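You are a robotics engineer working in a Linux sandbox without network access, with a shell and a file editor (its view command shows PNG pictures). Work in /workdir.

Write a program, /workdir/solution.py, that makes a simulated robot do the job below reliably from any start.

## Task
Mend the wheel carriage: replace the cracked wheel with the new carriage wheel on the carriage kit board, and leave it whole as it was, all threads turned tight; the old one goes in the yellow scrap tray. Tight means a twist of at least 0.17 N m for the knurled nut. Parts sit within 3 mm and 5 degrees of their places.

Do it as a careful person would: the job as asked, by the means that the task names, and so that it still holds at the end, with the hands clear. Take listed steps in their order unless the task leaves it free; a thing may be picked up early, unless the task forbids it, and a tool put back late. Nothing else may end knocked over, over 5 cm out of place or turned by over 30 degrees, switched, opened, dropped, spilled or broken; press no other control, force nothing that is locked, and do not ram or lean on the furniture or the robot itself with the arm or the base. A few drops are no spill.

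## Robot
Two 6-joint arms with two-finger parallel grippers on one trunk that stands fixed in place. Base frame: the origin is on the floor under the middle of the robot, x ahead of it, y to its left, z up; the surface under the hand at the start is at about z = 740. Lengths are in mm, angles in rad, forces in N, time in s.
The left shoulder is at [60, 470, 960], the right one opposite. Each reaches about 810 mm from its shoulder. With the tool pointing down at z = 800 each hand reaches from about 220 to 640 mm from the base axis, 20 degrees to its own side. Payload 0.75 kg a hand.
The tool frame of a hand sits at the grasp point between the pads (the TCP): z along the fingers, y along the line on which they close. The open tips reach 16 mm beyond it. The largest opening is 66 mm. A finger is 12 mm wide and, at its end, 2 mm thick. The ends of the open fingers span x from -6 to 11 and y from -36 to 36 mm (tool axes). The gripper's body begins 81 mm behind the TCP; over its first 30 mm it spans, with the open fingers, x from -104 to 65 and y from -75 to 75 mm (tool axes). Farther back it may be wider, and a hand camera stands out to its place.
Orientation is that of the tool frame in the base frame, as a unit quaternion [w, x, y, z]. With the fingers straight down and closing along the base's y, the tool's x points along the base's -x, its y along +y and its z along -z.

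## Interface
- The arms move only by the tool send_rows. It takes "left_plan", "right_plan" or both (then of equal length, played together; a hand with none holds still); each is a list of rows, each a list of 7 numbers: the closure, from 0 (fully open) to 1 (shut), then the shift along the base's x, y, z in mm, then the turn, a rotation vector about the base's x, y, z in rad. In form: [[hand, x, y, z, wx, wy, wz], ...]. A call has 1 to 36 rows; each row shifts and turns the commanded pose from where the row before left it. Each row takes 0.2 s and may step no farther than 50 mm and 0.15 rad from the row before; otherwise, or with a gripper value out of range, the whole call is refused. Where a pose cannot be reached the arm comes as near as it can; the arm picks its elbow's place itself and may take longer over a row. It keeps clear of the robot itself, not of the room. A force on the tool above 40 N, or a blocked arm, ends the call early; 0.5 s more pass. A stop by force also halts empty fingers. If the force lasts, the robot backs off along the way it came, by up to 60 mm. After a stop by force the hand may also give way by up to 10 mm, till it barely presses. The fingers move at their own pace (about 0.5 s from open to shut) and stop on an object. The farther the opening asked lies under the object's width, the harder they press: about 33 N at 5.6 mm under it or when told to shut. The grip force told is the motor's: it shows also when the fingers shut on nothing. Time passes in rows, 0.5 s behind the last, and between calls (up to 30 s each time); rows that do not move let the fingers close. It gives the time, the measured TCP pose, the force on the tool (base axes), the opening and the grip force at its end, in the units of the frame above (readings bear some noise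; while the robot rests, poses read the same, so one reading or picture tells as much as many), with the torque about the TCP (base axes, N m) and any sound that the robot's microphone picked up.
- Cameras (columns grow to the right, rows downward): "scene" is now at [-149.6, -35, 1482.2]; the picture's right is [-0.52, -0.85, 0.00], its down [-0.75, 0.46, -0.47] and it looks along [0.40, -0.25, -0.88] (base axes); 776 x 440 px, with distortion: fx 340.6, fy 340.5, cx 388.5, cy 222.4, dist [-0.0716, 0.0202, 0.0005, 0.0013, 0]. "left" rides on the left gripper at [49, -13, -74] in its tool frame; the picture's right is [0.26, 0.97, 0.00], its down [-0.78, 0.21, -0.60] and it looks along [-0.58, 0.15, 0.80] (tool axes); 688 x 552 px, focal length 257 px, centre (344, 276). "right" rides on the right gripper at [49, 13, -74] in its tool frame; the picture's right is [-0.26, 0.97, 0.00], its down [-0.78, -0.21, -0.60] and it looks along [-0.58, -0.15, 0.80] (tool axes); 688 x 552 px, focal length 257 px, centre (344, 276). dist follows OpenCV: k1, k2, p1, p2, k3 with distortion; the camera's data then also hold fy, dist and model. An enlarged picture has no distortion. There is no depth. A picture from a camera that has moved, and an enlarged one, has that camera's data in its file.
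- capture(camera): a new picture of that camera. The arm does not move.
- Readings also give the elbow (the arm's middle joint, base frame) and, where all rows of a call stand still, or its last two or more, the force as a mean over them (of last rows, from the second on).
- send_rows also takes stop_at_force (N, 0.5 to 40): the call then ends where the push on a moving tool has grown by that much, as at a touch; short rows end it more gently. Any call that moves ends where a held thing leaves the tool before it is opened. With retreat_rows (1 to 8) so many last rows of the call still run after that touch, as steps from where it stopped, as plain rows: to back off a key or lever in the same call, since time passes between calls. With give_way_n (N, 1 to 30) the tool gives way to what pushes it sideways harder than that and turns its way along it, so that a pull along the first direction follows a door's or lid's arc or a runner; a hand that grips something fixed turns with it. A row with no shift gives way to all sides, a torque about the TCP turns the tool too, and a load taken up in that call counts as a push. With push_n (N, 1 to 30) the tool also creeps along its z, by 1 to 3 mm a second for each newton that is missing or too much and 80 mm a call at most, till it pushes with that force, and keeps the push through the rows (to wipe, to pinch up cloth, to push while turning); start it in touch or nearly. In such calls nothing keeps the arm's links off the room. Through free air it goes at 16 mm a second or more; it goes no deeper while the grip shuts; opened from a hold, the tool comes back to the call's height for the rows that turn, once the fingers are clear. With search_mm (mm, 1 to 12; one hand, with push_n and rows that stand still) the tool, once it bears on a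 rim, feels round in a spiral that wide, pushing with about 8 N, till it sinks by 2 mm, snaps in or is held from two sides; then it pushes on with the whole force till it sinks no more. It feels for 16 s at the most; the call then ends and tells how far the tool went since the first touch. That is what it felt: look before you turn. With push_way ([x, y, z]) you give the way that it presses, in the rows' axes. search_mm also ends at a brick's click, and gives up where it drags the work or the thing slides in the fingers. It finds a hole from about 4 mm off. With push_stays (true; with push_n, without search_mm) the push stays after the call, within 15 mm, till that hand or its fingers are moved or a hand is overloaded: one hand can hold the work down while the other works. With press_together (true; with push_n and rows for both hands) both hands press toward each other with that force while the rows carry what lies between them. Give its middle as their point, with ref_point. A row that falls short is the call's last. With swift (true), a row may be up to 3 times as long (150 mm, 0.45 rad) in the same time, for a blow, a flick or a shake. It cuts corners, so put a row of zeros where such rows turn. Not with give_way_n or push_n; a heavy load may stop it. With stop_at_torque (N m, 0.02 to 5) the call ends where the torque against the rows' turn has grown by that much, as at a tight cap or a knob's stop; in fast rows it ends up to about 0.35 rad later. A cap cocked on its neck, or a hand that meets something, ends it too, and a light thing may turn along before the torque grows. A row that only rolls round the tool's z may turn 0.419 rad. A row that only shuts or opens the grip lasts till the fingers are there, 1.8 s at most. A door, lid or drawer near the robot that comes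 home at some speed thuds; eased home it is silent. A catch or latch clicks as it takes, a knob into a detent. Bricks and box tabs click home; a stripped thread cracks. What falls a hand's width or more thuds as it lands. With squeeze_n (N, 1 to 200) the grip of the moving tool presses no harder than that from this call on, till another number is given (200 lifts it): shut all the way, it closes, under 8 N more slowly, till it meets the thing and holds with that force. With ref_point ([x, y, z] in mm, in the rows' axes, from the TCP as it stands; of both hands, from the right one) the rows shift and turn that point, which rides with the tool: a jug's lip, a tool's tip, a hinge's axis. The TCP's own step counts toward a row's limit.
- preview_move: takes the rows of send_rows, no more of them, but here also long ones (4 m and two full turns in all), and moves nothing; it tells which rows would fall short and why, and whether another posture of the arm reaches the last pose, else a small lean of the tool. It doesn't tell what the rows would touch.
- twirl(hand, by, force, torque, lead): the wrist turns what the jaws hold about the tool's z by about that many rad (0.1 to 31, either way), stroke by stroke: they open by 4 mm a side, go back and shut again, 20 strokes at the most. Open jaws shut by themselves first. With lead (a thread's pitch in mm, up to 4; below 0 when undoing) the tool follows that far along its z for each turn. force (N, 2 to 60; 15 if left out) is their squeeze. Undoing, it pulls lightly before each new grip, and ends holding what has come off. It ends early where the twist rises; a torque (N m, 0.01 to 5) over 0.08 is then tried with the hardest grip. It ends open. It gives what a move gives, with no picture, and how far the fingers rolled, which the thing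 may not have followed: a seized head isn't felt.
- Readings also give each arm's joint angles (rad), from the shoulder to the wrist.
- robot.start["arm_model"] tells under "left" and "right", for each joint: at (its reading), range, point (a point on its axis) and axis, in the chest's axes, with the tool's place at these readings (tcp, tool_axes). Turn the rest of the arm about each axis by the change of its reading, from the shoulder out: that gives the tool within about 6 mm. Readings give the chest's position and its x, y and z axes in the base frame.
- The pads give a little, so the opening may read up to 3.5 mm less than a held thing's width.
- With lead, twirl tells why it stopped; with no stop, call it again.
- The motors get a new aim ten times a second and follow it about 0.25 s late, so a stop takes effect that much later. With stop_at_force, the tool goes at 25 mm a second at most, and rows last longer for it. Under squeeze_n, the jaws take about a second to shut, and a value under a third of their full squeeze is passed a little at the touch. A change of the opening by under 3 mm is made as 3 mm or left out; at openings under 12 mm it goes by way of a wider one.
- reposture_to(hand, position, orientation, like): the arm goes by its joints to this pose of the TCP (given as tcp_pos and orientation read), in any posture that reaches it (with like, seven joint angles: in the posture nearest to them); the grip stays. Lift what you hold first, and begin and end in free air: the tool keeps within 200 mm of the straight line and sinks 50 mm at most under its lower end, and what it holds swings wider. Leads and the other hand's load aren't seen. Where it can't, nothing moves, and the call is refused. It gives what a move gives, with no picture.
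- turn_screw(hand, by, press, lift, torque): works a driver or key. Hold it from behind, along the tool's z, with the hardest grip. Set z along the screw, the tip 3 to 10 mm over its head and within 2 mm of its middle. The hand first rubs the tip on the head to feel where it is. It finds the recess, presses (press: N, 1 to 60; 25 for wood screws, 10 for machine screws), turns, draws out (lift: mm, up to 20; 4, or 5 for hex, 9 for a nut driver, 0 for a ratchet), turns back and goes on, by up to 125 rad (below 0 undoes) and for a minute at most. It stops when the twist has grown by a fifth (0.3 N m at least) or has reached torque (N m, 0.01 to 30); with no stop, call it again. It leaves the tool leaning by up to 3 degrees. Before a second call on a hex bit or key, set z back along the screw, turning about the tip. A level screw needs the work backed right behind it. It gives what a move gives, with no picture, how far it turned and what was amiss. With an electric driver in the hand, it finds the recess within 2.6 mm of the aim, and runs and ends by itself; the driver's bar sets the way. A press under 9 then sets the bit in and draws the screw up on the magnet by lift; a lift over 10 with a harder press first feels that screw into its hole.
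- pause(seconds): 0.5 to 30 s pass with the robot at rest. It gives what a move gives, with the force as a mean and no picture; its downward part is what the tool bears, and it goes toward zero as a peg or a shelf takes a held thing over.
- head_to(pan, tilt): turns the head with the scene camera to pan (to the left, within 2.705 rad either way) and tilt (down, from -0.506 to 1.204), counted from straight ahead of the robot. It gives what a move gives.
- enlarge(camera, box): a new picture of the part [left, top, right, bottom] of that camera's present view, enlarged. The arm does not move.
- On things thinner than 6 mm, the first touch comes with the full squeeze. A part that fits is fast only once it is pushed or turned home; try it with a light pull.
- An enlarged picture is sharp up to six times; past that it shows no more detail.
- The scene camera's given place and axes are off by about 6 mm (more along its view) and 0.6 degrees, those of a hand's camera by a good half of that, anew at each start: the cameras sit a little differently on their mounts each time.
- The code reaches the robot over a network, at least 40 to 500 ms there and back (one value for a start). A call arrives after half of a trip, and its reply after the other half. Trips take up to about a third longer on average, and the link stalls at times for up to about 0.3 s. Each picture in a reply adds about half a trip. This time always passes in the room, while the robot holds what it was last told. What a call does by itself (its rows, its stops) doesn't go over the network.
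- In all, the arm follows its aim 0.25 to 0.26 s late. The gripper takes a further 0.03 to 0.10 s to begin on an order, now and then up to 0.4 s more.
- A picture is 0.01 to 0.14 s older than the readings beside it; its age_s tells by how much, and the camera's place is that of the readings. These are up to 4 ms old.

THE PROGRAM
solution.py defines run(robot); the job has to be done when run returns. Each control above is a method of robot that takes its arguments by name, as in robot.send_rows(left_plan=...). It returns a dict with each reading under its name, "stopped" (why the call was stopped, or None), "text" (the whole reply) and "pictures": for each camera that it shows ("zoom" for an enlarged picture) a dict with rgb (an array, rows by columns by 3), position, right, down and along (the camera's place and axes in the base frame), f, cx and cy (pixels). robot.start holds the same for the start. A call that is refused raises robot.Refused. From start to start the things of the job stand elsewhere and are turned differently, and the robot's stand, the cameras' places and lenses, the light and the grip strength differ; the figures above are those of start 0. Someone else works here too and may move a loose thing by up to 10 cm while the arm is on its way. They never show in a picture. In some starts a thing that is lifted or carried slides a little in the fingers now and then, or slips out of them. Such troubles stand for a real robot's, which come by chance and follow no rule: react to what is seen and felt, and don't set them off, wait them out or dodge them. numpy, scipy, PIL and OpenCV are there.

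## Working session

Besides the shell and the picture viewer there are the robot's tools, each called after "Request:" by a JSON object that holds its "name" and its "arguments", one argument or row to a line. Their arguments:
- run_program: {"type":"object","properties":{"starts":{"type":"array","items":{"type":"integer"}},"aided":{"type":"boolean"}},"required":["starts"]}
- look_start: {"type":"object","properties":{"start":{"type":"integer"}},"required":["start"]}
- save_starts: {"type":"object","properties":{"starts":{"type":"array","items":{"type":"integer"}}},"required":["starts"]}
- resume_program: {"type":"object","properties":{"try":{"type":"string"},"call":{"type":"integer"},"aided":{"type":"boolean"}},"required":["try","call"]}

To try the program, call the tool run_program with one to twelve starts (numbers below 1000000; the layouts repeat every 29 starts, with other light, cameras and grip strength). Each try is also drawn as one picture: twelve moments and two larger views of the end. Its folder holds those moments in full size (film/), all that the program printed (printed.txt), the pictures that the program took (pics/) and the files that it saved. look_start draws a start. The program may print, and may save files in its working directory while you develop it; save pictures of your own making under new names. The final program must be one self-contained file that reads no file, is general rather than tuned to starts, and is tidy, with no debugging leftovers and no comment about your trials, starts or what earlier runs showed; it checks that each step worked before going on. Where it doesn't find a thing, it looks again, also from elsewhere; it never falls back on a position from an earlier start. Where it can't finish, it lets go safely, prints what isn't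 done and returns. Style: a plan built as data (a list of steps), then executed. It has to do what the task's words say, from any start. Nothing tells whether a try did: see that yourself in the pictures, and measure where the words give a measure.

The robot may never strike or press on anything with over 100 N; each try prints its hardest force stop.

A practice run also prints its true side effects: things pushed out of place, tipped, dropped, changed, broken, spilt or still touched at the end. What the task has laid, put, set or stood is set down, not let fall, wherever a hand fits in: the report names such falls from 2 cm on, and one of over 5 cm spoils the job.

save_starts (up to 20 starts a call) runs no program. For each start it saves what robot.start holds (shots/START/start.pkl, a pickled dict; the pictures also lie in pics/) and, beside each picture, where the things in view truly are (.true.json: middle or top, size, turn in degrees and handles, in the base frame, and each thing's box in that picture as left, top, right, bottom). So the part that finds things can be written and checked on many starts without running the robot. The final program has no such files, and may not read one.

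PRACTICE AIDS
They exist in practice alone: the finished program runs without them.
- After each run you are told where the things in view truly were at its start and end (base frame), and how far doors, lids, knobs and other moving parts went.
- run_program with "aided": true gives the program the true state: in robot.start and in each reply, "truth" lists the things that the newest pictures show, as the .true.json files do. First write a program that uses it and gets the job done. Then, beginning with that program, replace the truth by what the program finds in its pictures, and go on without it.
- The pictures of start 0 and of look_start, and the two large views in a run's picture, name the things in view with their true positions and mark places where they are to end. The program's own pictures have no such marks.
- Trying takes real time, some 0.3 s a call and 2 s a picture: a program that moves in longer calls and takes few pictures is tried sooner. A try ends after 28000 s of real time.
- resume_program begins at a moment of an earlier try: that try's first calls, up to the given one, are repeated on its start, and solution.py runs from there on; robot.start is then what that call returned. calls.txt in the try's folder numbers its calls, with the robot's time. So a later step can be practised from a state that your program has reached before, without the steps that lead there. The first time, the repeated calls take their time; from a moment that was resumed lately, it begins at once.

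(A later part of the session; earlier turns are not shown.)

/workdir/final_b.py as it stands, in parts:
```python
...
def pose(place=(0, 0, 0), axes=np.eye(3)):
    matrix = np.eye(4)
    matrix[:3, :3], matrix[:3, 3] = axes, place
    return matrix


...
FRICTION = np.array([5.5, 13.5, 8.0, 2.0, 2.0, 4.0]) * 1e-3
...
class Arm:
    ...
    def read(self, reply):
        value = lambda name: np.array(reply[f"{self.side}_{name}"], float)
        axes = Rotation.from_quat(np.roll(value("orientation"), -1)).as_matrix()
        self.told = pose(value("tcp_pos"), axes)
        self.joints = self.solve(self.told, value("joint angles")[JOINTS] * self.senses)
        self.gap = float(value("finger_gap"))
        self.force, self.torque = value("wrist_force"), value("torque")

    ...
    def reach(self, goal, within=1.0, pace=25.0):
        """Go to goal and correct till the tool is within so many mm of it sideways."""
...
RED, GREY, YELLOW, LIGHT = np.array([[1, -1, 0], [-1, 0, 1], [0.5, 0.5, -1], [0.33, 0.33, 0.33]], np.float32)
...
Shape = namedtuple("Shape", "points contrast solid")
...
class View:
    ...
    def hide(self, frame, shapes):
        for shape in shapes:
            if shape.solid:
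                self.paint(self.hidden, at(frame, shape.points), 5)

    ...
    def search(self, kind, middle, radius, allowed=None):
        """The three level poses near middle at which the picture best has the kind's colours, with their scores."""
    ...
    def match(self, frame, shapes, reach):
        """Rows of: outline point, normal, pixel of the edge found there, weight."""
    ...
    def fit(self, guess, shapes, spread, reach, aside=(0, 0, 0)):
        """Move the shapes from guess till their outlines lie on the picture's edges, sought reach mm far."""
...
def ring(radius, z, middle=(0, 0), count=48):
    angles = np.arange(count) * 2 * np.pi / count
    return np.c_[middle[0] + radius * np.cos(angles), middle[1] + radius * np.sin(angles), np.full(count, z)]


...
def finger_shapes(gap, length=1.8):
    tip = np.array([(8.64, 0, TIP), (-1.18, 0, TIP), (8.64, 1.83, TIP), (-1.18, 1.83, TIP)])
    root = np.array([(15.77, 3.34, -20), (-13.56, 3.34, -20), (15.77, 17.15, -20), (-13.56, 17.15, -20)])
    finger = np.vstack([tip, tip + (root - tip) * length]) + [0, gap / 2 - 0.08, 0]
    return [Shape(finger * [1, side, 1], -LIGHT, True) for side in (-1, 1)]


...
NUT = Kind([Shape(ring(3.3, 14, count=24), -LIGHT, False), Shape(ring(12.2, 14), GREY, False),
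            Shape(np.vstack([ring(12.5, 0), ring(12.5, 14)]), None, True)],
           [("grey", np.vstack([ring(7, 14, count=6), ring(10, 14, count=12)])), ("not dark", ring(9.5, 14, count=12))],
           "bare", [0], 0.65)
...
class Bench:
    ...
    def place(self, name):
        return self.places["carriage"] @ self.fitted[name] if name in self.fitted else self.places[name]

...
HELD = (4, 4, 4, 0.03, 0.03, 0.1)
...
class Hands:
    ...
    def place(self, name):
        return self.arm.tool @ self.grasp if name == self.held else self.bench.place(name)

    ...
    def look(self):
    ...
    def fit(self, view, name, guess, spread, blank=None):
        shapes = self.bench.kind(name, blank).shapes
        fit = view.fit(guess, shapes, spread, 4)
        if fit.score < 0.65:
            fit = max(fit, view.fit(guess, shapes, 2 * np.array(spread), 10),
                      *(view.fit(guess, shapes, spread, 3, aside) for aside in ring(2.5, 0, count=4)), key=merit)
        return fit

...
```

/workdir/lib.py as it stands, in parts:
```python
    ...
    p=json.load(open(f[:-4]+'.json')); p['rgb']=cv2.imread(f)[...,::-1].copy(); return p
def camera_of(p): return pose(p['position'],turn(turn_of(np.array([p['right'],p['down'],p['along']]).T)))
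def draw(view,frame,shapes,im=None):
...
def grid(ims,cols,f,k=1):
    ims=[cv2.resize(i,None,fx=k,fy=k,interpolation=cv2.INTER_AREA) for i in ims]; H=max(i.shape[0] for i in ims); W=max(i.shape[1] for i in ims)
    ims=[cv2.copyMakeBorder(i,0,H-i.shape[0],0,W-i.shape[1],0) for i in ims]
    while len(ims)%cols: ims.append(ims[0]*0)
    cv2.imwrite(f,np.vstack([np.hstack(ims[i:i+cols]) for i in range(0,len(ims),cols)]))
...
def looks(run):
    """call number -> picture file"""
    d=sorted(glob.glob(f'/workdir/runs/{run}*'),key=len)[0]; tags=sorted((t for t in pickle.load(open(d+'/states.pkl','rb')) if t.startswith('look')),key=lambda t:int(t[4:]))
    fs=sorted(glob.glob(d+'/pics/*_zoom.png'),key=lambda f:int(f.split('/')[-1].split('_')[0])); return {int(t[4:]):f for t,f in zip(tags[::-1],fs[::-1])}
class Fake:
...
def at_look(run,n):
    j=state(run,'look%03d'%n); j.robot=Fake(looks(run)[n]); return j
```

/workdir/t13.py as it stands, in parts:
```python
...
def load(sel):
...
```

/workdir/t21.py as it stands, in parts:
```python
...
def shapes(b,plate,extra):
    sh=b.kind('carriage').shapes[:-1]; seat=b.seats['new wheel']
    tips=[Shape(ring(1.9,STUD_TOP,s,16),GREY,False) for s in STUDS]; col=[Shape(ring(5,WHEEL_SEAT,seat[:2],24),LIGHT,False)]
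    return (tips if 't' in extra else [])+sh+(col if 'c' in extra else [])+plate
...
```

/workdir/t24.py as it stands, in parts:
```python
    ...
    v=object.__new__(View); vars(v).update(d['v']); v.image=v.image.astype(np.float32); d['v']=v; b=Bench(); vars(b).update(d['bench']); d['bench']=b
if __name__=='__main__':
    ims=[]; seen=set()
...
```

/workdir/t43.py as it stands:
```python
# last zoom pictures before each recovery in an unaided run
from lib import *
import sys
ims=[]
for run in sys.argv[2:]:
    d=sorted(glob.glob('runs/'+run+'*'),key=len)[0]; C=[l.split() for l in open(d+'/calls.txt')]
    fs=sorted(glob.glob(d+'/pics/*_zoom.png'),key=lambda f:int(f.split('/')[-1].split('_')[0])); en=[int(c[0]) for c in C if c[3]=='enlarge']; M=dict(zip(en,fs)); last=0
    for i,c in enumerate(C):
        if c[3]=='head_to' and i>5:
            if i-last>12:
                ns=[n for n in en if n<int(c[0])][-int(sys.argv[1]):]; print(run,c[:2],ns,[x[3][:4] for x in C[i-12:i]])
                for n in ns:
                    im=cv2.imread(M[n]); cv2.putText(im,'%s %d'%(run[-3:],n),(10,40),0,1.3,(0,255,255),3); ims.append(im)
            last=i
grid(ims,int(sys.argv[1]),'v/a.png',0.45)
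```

View /workdir/v/a.png

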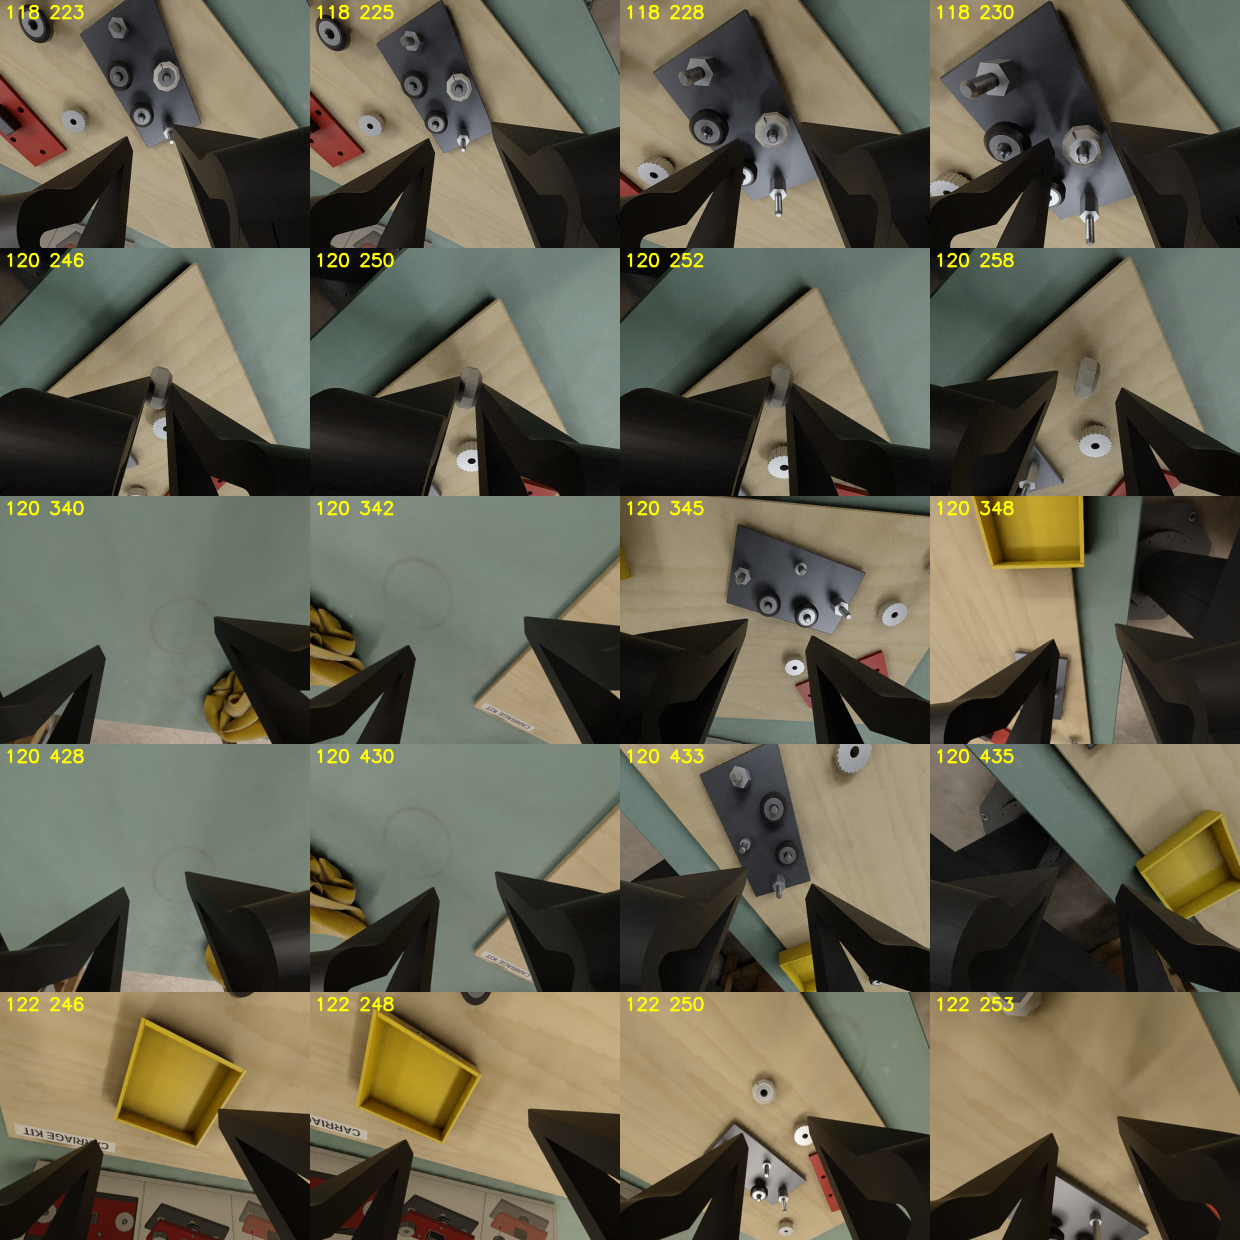

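```bash
cd /workdir && cat > t45.py <<'E'
# t45.py run from to cols scale : zoom pictures of an unaided run by call number
from lib import *
import sys
def zooms(run):
    d=sorted(glob.glob('runs/'+run+'*'),key=len)[0]; C=[l.split() for l in open(d+'/calls.txt')]
    fs=sorted(glob.glob(d+'/pics/*_zoom.png'),key=lambda f:int(f.split('/')[-1].split('_')[0])); en=[int(c[0]) for c in C if c[3]=='enlarge']; return dict(zip(en,fs)),C
if __name__=='__main__':
    M,C=zooms(sys.argv[1]); a,b=int(sys.argv[2]),int(sys.argv[3]); ims=[]
    print(' '.join('%s:%s:%s'%(c[0],c[1],c[3][:3]) for c in C if a<=int(c[0])<=b))
    for n,f in M.items():
        if a<=n<=b:
            im=cv2.imread(f); cv2.putText(im,'%d'%n,(10,40),0,1.3,(0,255,255),3); ims.append(im); print(n,np.round(json.load(open(f[:-4]+'.json'))['position']),end='; ')
    grid(ims,int(sys.argv[4]),'v/a.png',float(sys.argv[5]))
E
python3 t45.py 041_start120 226 270 4 0.45
```

```text
226:399.0:enl 227:400.8:sen 228:403.9:sen 229:404.0:enl 230:406.5:sen 231:409.7:sen 232:410.0:enl 233:411.9:sen 234:416.4:sen 235:416.5:enl 236:419.2:sen 237:419.3:enl 238:421.1:sen 239:423.1:sen 240:424.8:sen 241:426.4:sen 242:428.0:sen 243:429.6:sen 244:431.2:sen 245:434.7:sen 246:434.8:enl 247:436.8:sen 248:437.7:rep 249:439.3:sen 250:439.4:enl 251:441.6:sen 252:441.7:enl 253:443.4:sen 254:445.7:sen 255:447.7:sen 256:450.0:sen 257:452.8:sen 258:452.9:enl 259:455.3:sen 260:457.0:rep 261:457.8:rep 262:458.9:hea 263:459.0:enl 264:461.4:hea 265:461.5:enl 266:465.3:sen 267:465.4:enl 268:469.8:sen 269:469.9:enl 270:476.6:sen
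226 [315.  90. 886.]; 229 [306.  -6. 898.]; 232 [307. -12. 882.]; 235 [292. 210. 910.]; 237 [288. 216. 860.]; 246 [290. 213. 886.]; 250 [285. 219. 870.]; 252 [287. 218. 858.]; 258 [293. 213. 866.]; 263 [-130.   -6. 1493.]; 265 [-130.   -6. 1493.]; 267 [304. 201. 944.]; 269 [348. 223. 959.]; 
```

View /workdir/v/a.png

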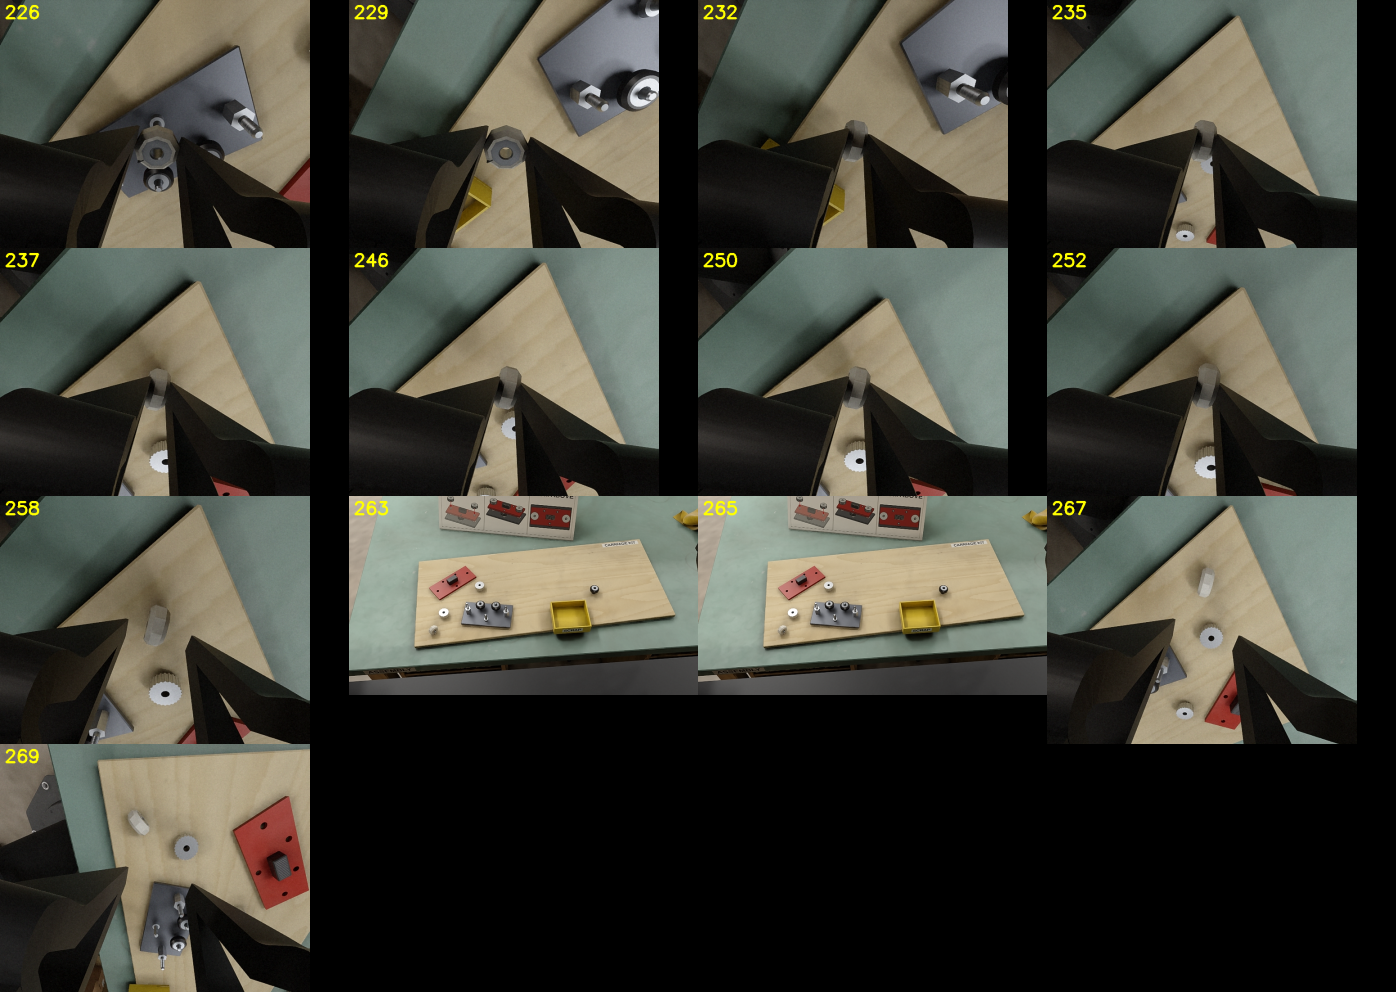

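```bash
cd /workdir && python3 t43.py 4 041_start119 | head -5; python3 - <<'E'
import cv2
im=cv2.imread('/workdir/v/a.png'); h=im.shape[0]; print(im.shape); cv2.imwrite('/workdir/v/a.png',im[:248*4])
E
```

```text
041_start119 ['334', '585.8'] [317, 320, 324, 327] ['send', 'send', 'enla', 'send', 'send', 'enla', 'send', 'send', 'send', 'send', 'repo', 'repo']
041_start119 ['422', '806.9'] [411, 413, 415, 418] ['send', 'enla', 'send', 'enla', 'send', 'enla', 'send', 'send', 'enla', 'send', 'repo', 'repo']
041_start119 ['590', '1088.2'] [562, 569, 577, 587] ['send', 'send', 'send', 'send', 'send', 'send', 'send', 'repo', 'send', 'enla', 'repo', 'repo']
041_start119 ['847', '1645.4'] [810, 818, 827, 835] ['enla', 'send', 'send', 'send', 'send', 'send', 'send', 'send', 'send', 'send', 'repo', 'repo']
041_start119 ['998', '1884.4'] [969, 977, 985, 993] ['send', 'send', 'send', 'send', 'send', 'send', 'send', 'enla', 'send', 'send', 'repo', 'repo']
(2232, 1240, 3)
```

View /workdir/v/a.png

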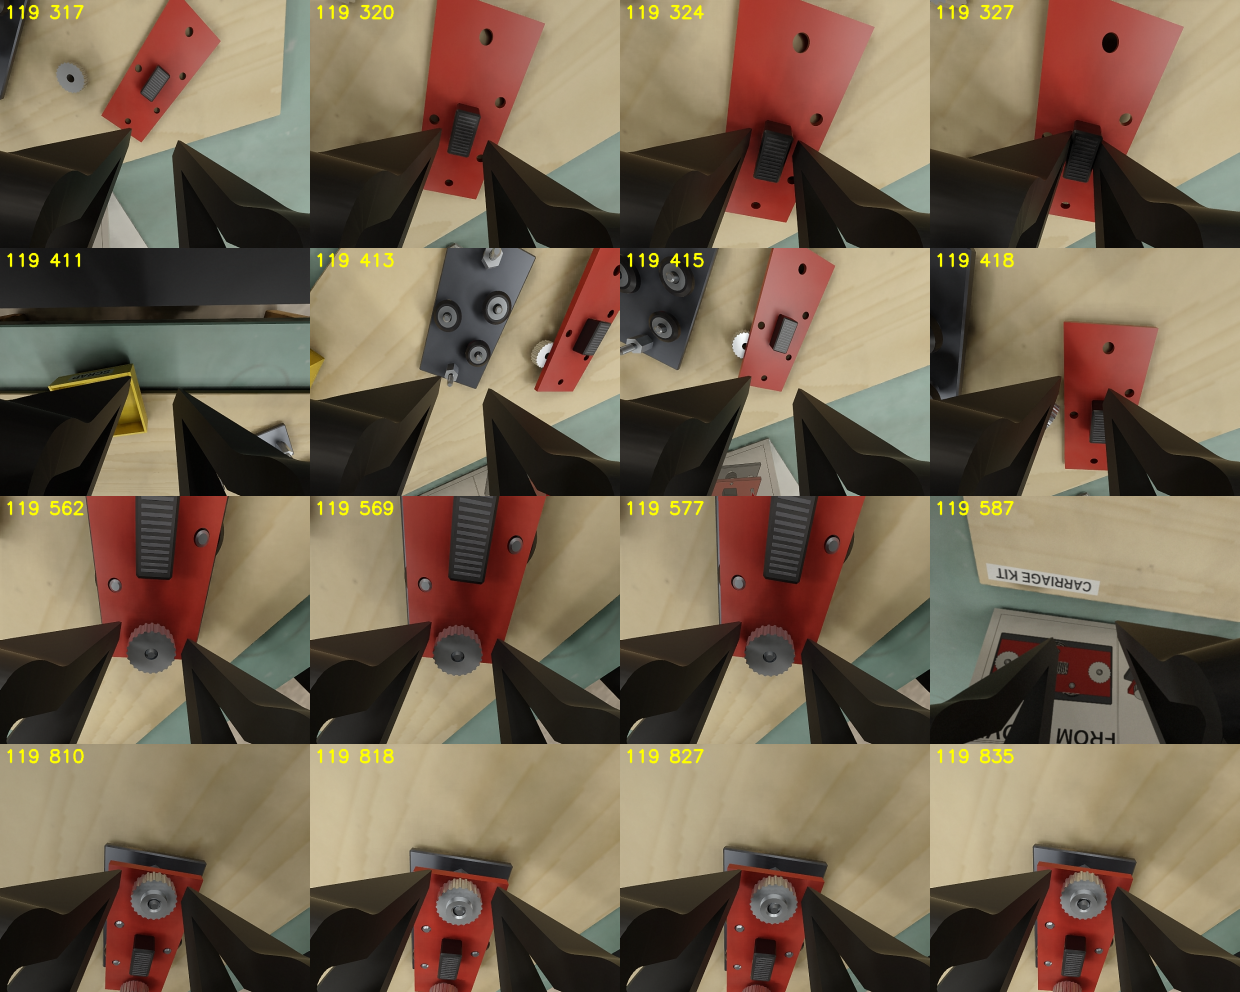

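```bash
cd /workdir && python3 - <<'E'
from t45 import *
M,C=zooms('041_start119'); print([n for n in M if 420<n<730])
ns=[n for n in M if 495<=n<=530][-7:]+[n for n in M if 590<n<=600][:1]+[n for n in M if 640<=n<=720][-16:]; ims=[]
for n in ns:
    im=cv2.imread(M[n]); cv2.putText(im,'%d'%n,(10,40),0,1.3,(0,255,255),3); ims.append(im)
grid(ims,6,'v/a.png',0.33)
E
```

```text
[423, 425, 427, 429, 431, 433, 435, 438, 442, 446, 449, 451, 454, 457, 459, 465, 468, 470, 473, 477, 480, 483, 487, 490, 495, 501, 510, 518, 526, 535, 543, 556, 559, 562, 569, 577, 587, 591, 593, 595, 597, 599, 601, 603, 605, 608, 610, 612, 614, 616, 618, 620, 622, 624, 626, 628, 630, 633, 637, 641, 642, 644, 646, 651, 661, 663, 666, 668, 671, 674, 679, 682, 685, 687, 690, 693, 695, 698, 702, 704, 707, 710, 713, 718, 724]
```

View /workdir/v/a.png

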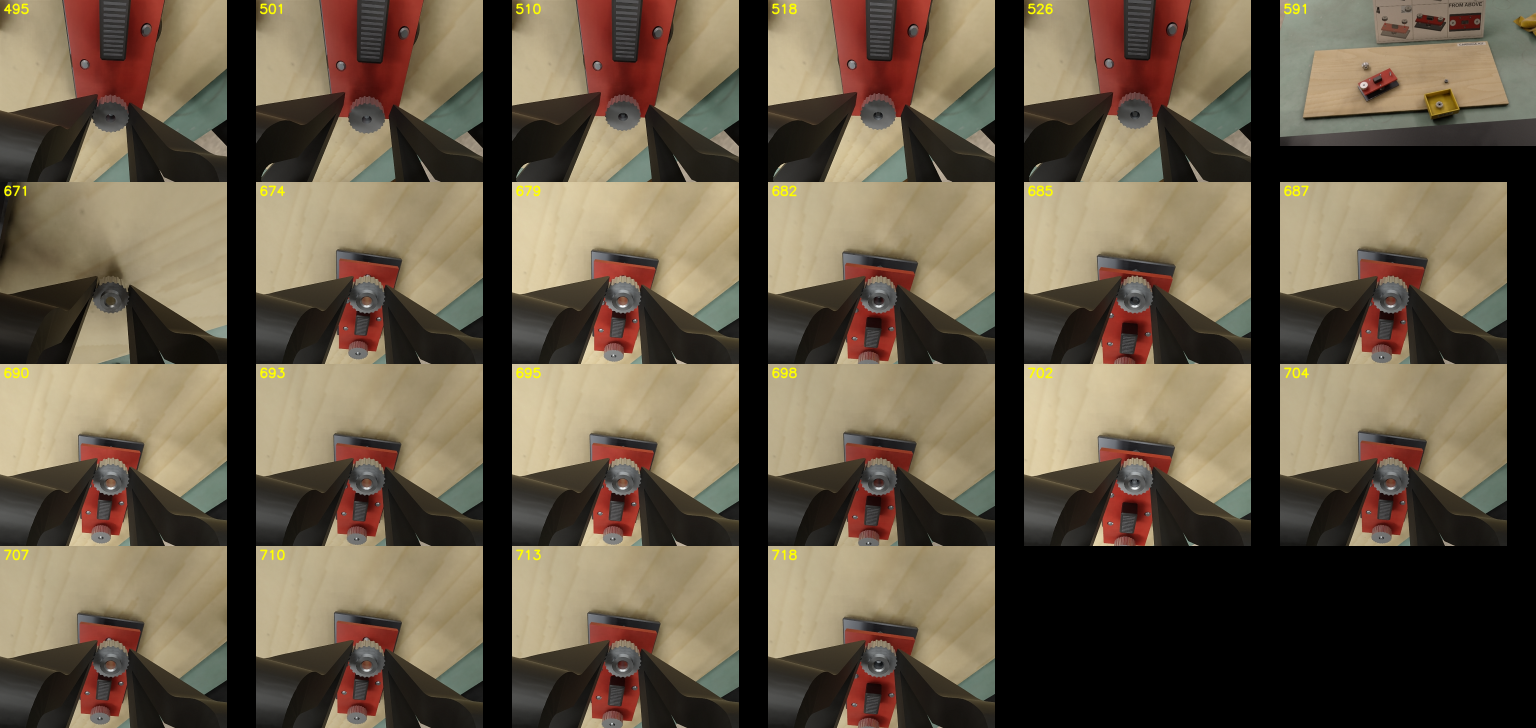

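```bash
cd /workdir && python3 - <<'E'
from t45 import *
M,C=zooms('041_start119')
ns=[415,423,438,442,446,451,468,595,597,630,633,637,641,642,644,646,651,661,663,666]; ims=[]
for n in ns:
    im=cv2.imread(M[n]); cv2.putText(im,'%d'%n,(10,40),0,1.3,(0,255,255),3); ims.append(im)
grid(ims,5,'v/a.png',0.42)
E
```

```text
(no output)
```

View /workdir/v/a.png

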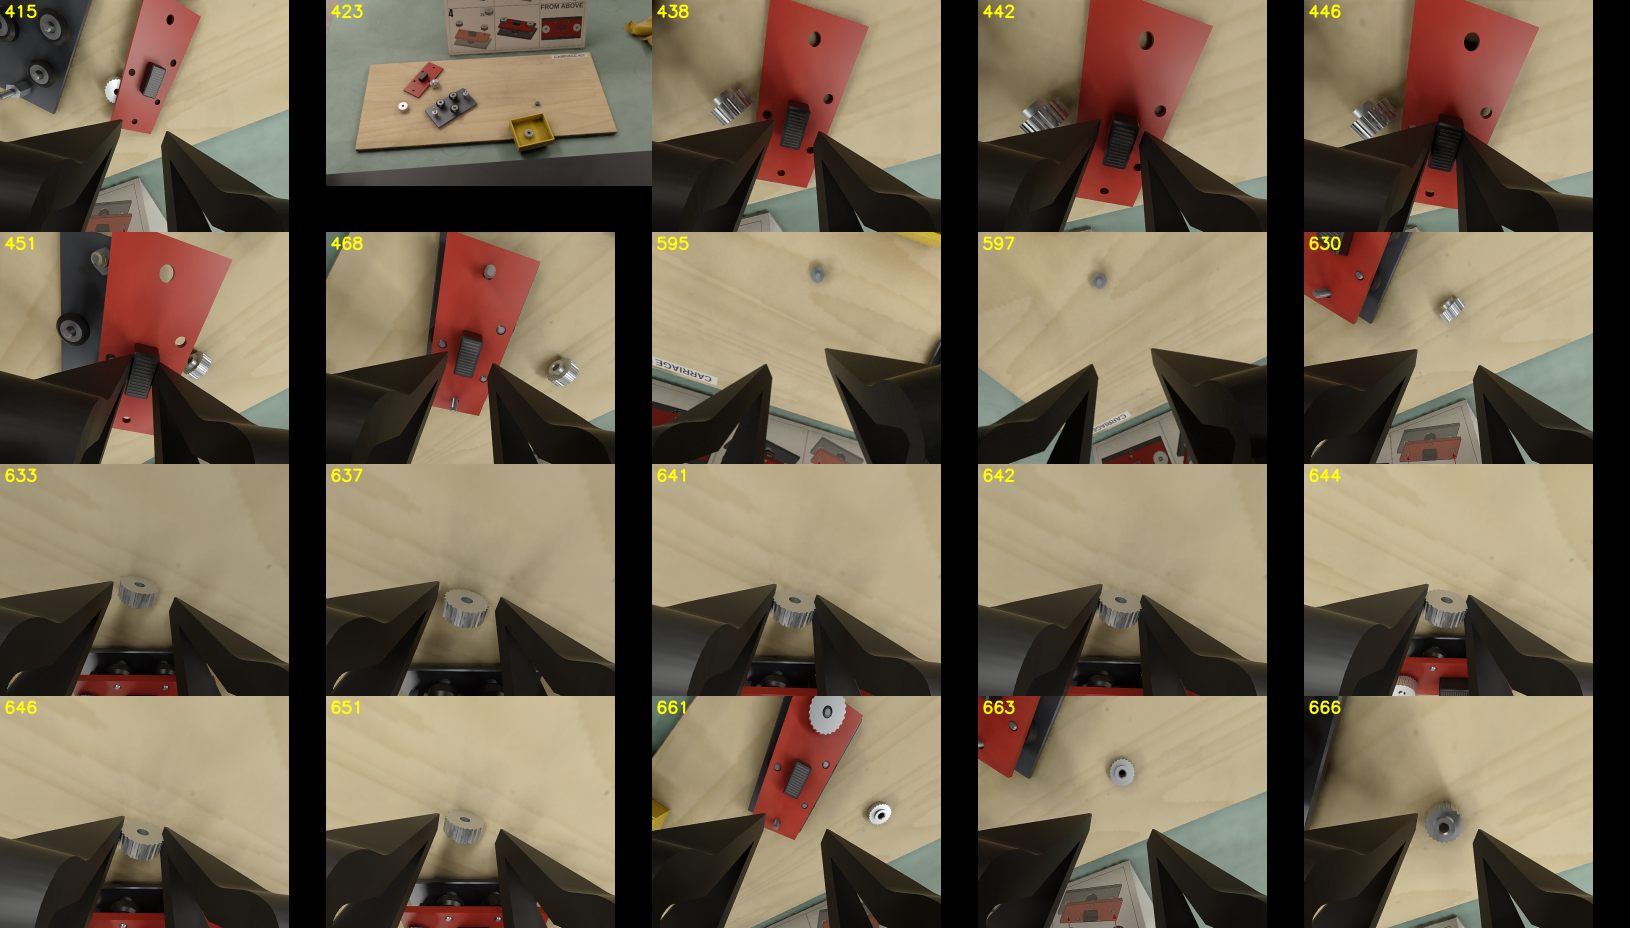

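```bash
cd /workdir
cat > t46.py <<'E'
from lib import *
import re,sys
FL=[NUT.shapes[0],Shape(ring(12.2,10),GREY,False),NUT.shapes[2]]
for d in sorted(sum((glob.glob('runs/%s*'%r) for r in sys.argv[1:]),[])):
    run=d[5:]; L=looks(run); T=open(d+'/dev.txt').read().split('\n'); log={e['n']:e for e in pickle.load(open(d+'/log.pkl','rb'))}; step=0; out=[]; arm=False
    for l in T:
        m=re.search(r'=== step (\d+)',l)
        if m: step=int(m[1]); arm=True
        if 'TROUBLE' in l: arm=True
        m=re.match(r'(\d+) t\d+ see (first|second) nut',l)
        if not m or step not in(9,11) or not arm or int(m[1]) not in L: continue
        j=at_look(run,int(m[1])); j.robot.say=lambda *a:None
        if not j.held: continue
        arm=False; v=j.look(); v.hidden[:]=0; v.hide(j.arm.tool,finger_shapes(j.arm.gap)); g=j.place(j.held)
        a=v.fit(g,NUT.shapes,HELD,3); b=v.fit(g@pose((0,0,4)),FL,HELD,3); c=v.fit(g,FL,HELD,4); b=max(b,c,key=merit)
        out.append('%.2f/%d vs %.2f/%d'%(a.score,a.edges,b.score,b.edges))
    print(run,' | '.join(out),flush=True)
E
python3 t46.py 038 039 & python3 t46.py 028 027 > v/o.txt; wait; cat v/o.txt
python3 - <<'E'
import os; os.chdir('/workdir')
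from lib import *
S=[]
for d in glob.glob('runs/038_*')+glob.glob('runs/028_*'):
    for t,b in pickle.load(open(d+'/states.pkl','rb')).items():
        for a in pickle.loads(b)['arms']: S.append(a['drag'][:,0])
S=np.array(S)*1e3; print(np.percentile(S,[0,0.5,50,99.5,100],axis=0), FRICTION*1e3)
E
```

```text
038_start10 0.88/63 vs 0.61/45 | 0.61/44 vs 0.60/44
038_start14 0.89/66 vs 0.66/49 | 0.71/52 vs 0.64/47
038_start19 0.97/69 vs 0.64/46 | 0.93/66 vs 0.62/44
038_start22 0.96/66 vs 0.71/49 | 0.96/65 vs 0.69/48
038_start23 0.94/68 vs 0.67/49 | 0.90/65 vs 0.73/53
038_start24 0.97/65 vs 0.69/46 | 0.94/62 vs 0.67/44
038_start25 0.94/62 vs 0.64/42 | 0.89/59 vs 0.65/43
038_start26 0.98/65 vs 0.71/47 | 0.88/60 vs 0.65/44
038_start27 0.94/63 vs 0.70/48 | 0.95/63 vs 0.61/41
038_start28 0.93/67 vs 0.66/49 | 0.92/68 vs 0.68/50
039_start0 0.32/22 vs 0.38/27 | 0.71/49 vs 0.74/51
039_start1 0.93/66 vs 0.65/46 | 0.90/63 vs 0.61/43 | 0.94/67 vs 0.64/46
039_start2 
039_start3 0.99/66 vs 0.68/46 | 0.57/39 vs 0.28/19 | 0.87/60 vs 0.64/44
039_start4 
039_start7 0.95/61 vs 0.67/43 | 0.75/48 vs 0.69/45 | 0.95/61 vs 0.67/42
027_start2 0.94/62 vs 0.71/47 | 0.94/63 vs 0.71/47
027_start3 0.99/67 vs 0.68/46 | 0.91/63 vs 0.68/46
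027_start4 0.94/66 vs 0.67/47 | 0.96/66 vs 0.71/50
027_start5 0.90/60 vs 0.62/42 | 0.94/65 vs 0.67/46
027_start6 0.95/60 vs 0.63/40 | 0.98/62 vs 0.65/41
027_start7 0.97/62 vs 0.69/45 | 0.97/62 vs 0.69/44
027_start8 0.91/61 vs 0.72/50 | 0.99/67 vs 0.74/51
027_start9 0.93/63 vs 0.63/43 | 0.90/62 vs 0.67/47
028_start0 0.91/63 vs 0.63/44 | 0.99/70 vs 0.68/48
028_start10 
028_start11 0.89/65 vs 0.58/43 | 0.93/67 vs 0.59/44
028_start12 0.94/64 vs 0.67/46
028_start14 0.93/69 vs 0.62/46 | 0.86/64 vs 0.69/52
028_start15 0.91/67 vs 0.59/44 | 0.88/64 vs 0.64/47
028_start18 0.90/66 vs 0.64/47 | 0.97/70 vs 0.68/49
028_start19 0.93/67 vs 0.70/52 | 0.92/65 vs 0.60/44
028_start20 0.98/64 vs 0.74/48 | 0.92/60 vs 0.63/42
028_start21 0.92/60 vs 0.70/46 | 0.94/62 vs 0.62/41
[[ -9.69 -47.54 -46.37  -7.71 -23.8   -9.51]
 [ -6.54 -37.76 -31.53  -5.14 -15.97  -6.55]
 [  0.   -19.48  -5.88   0.     0.     0.  ]
 [  6.13   0.    12.11   3.94  10.81  11.25]
 [ 10.34  16.91  38.68   5.63  15.49  13.45]] [ 5.5 13.5  8.   2.   2.   4. ]
```

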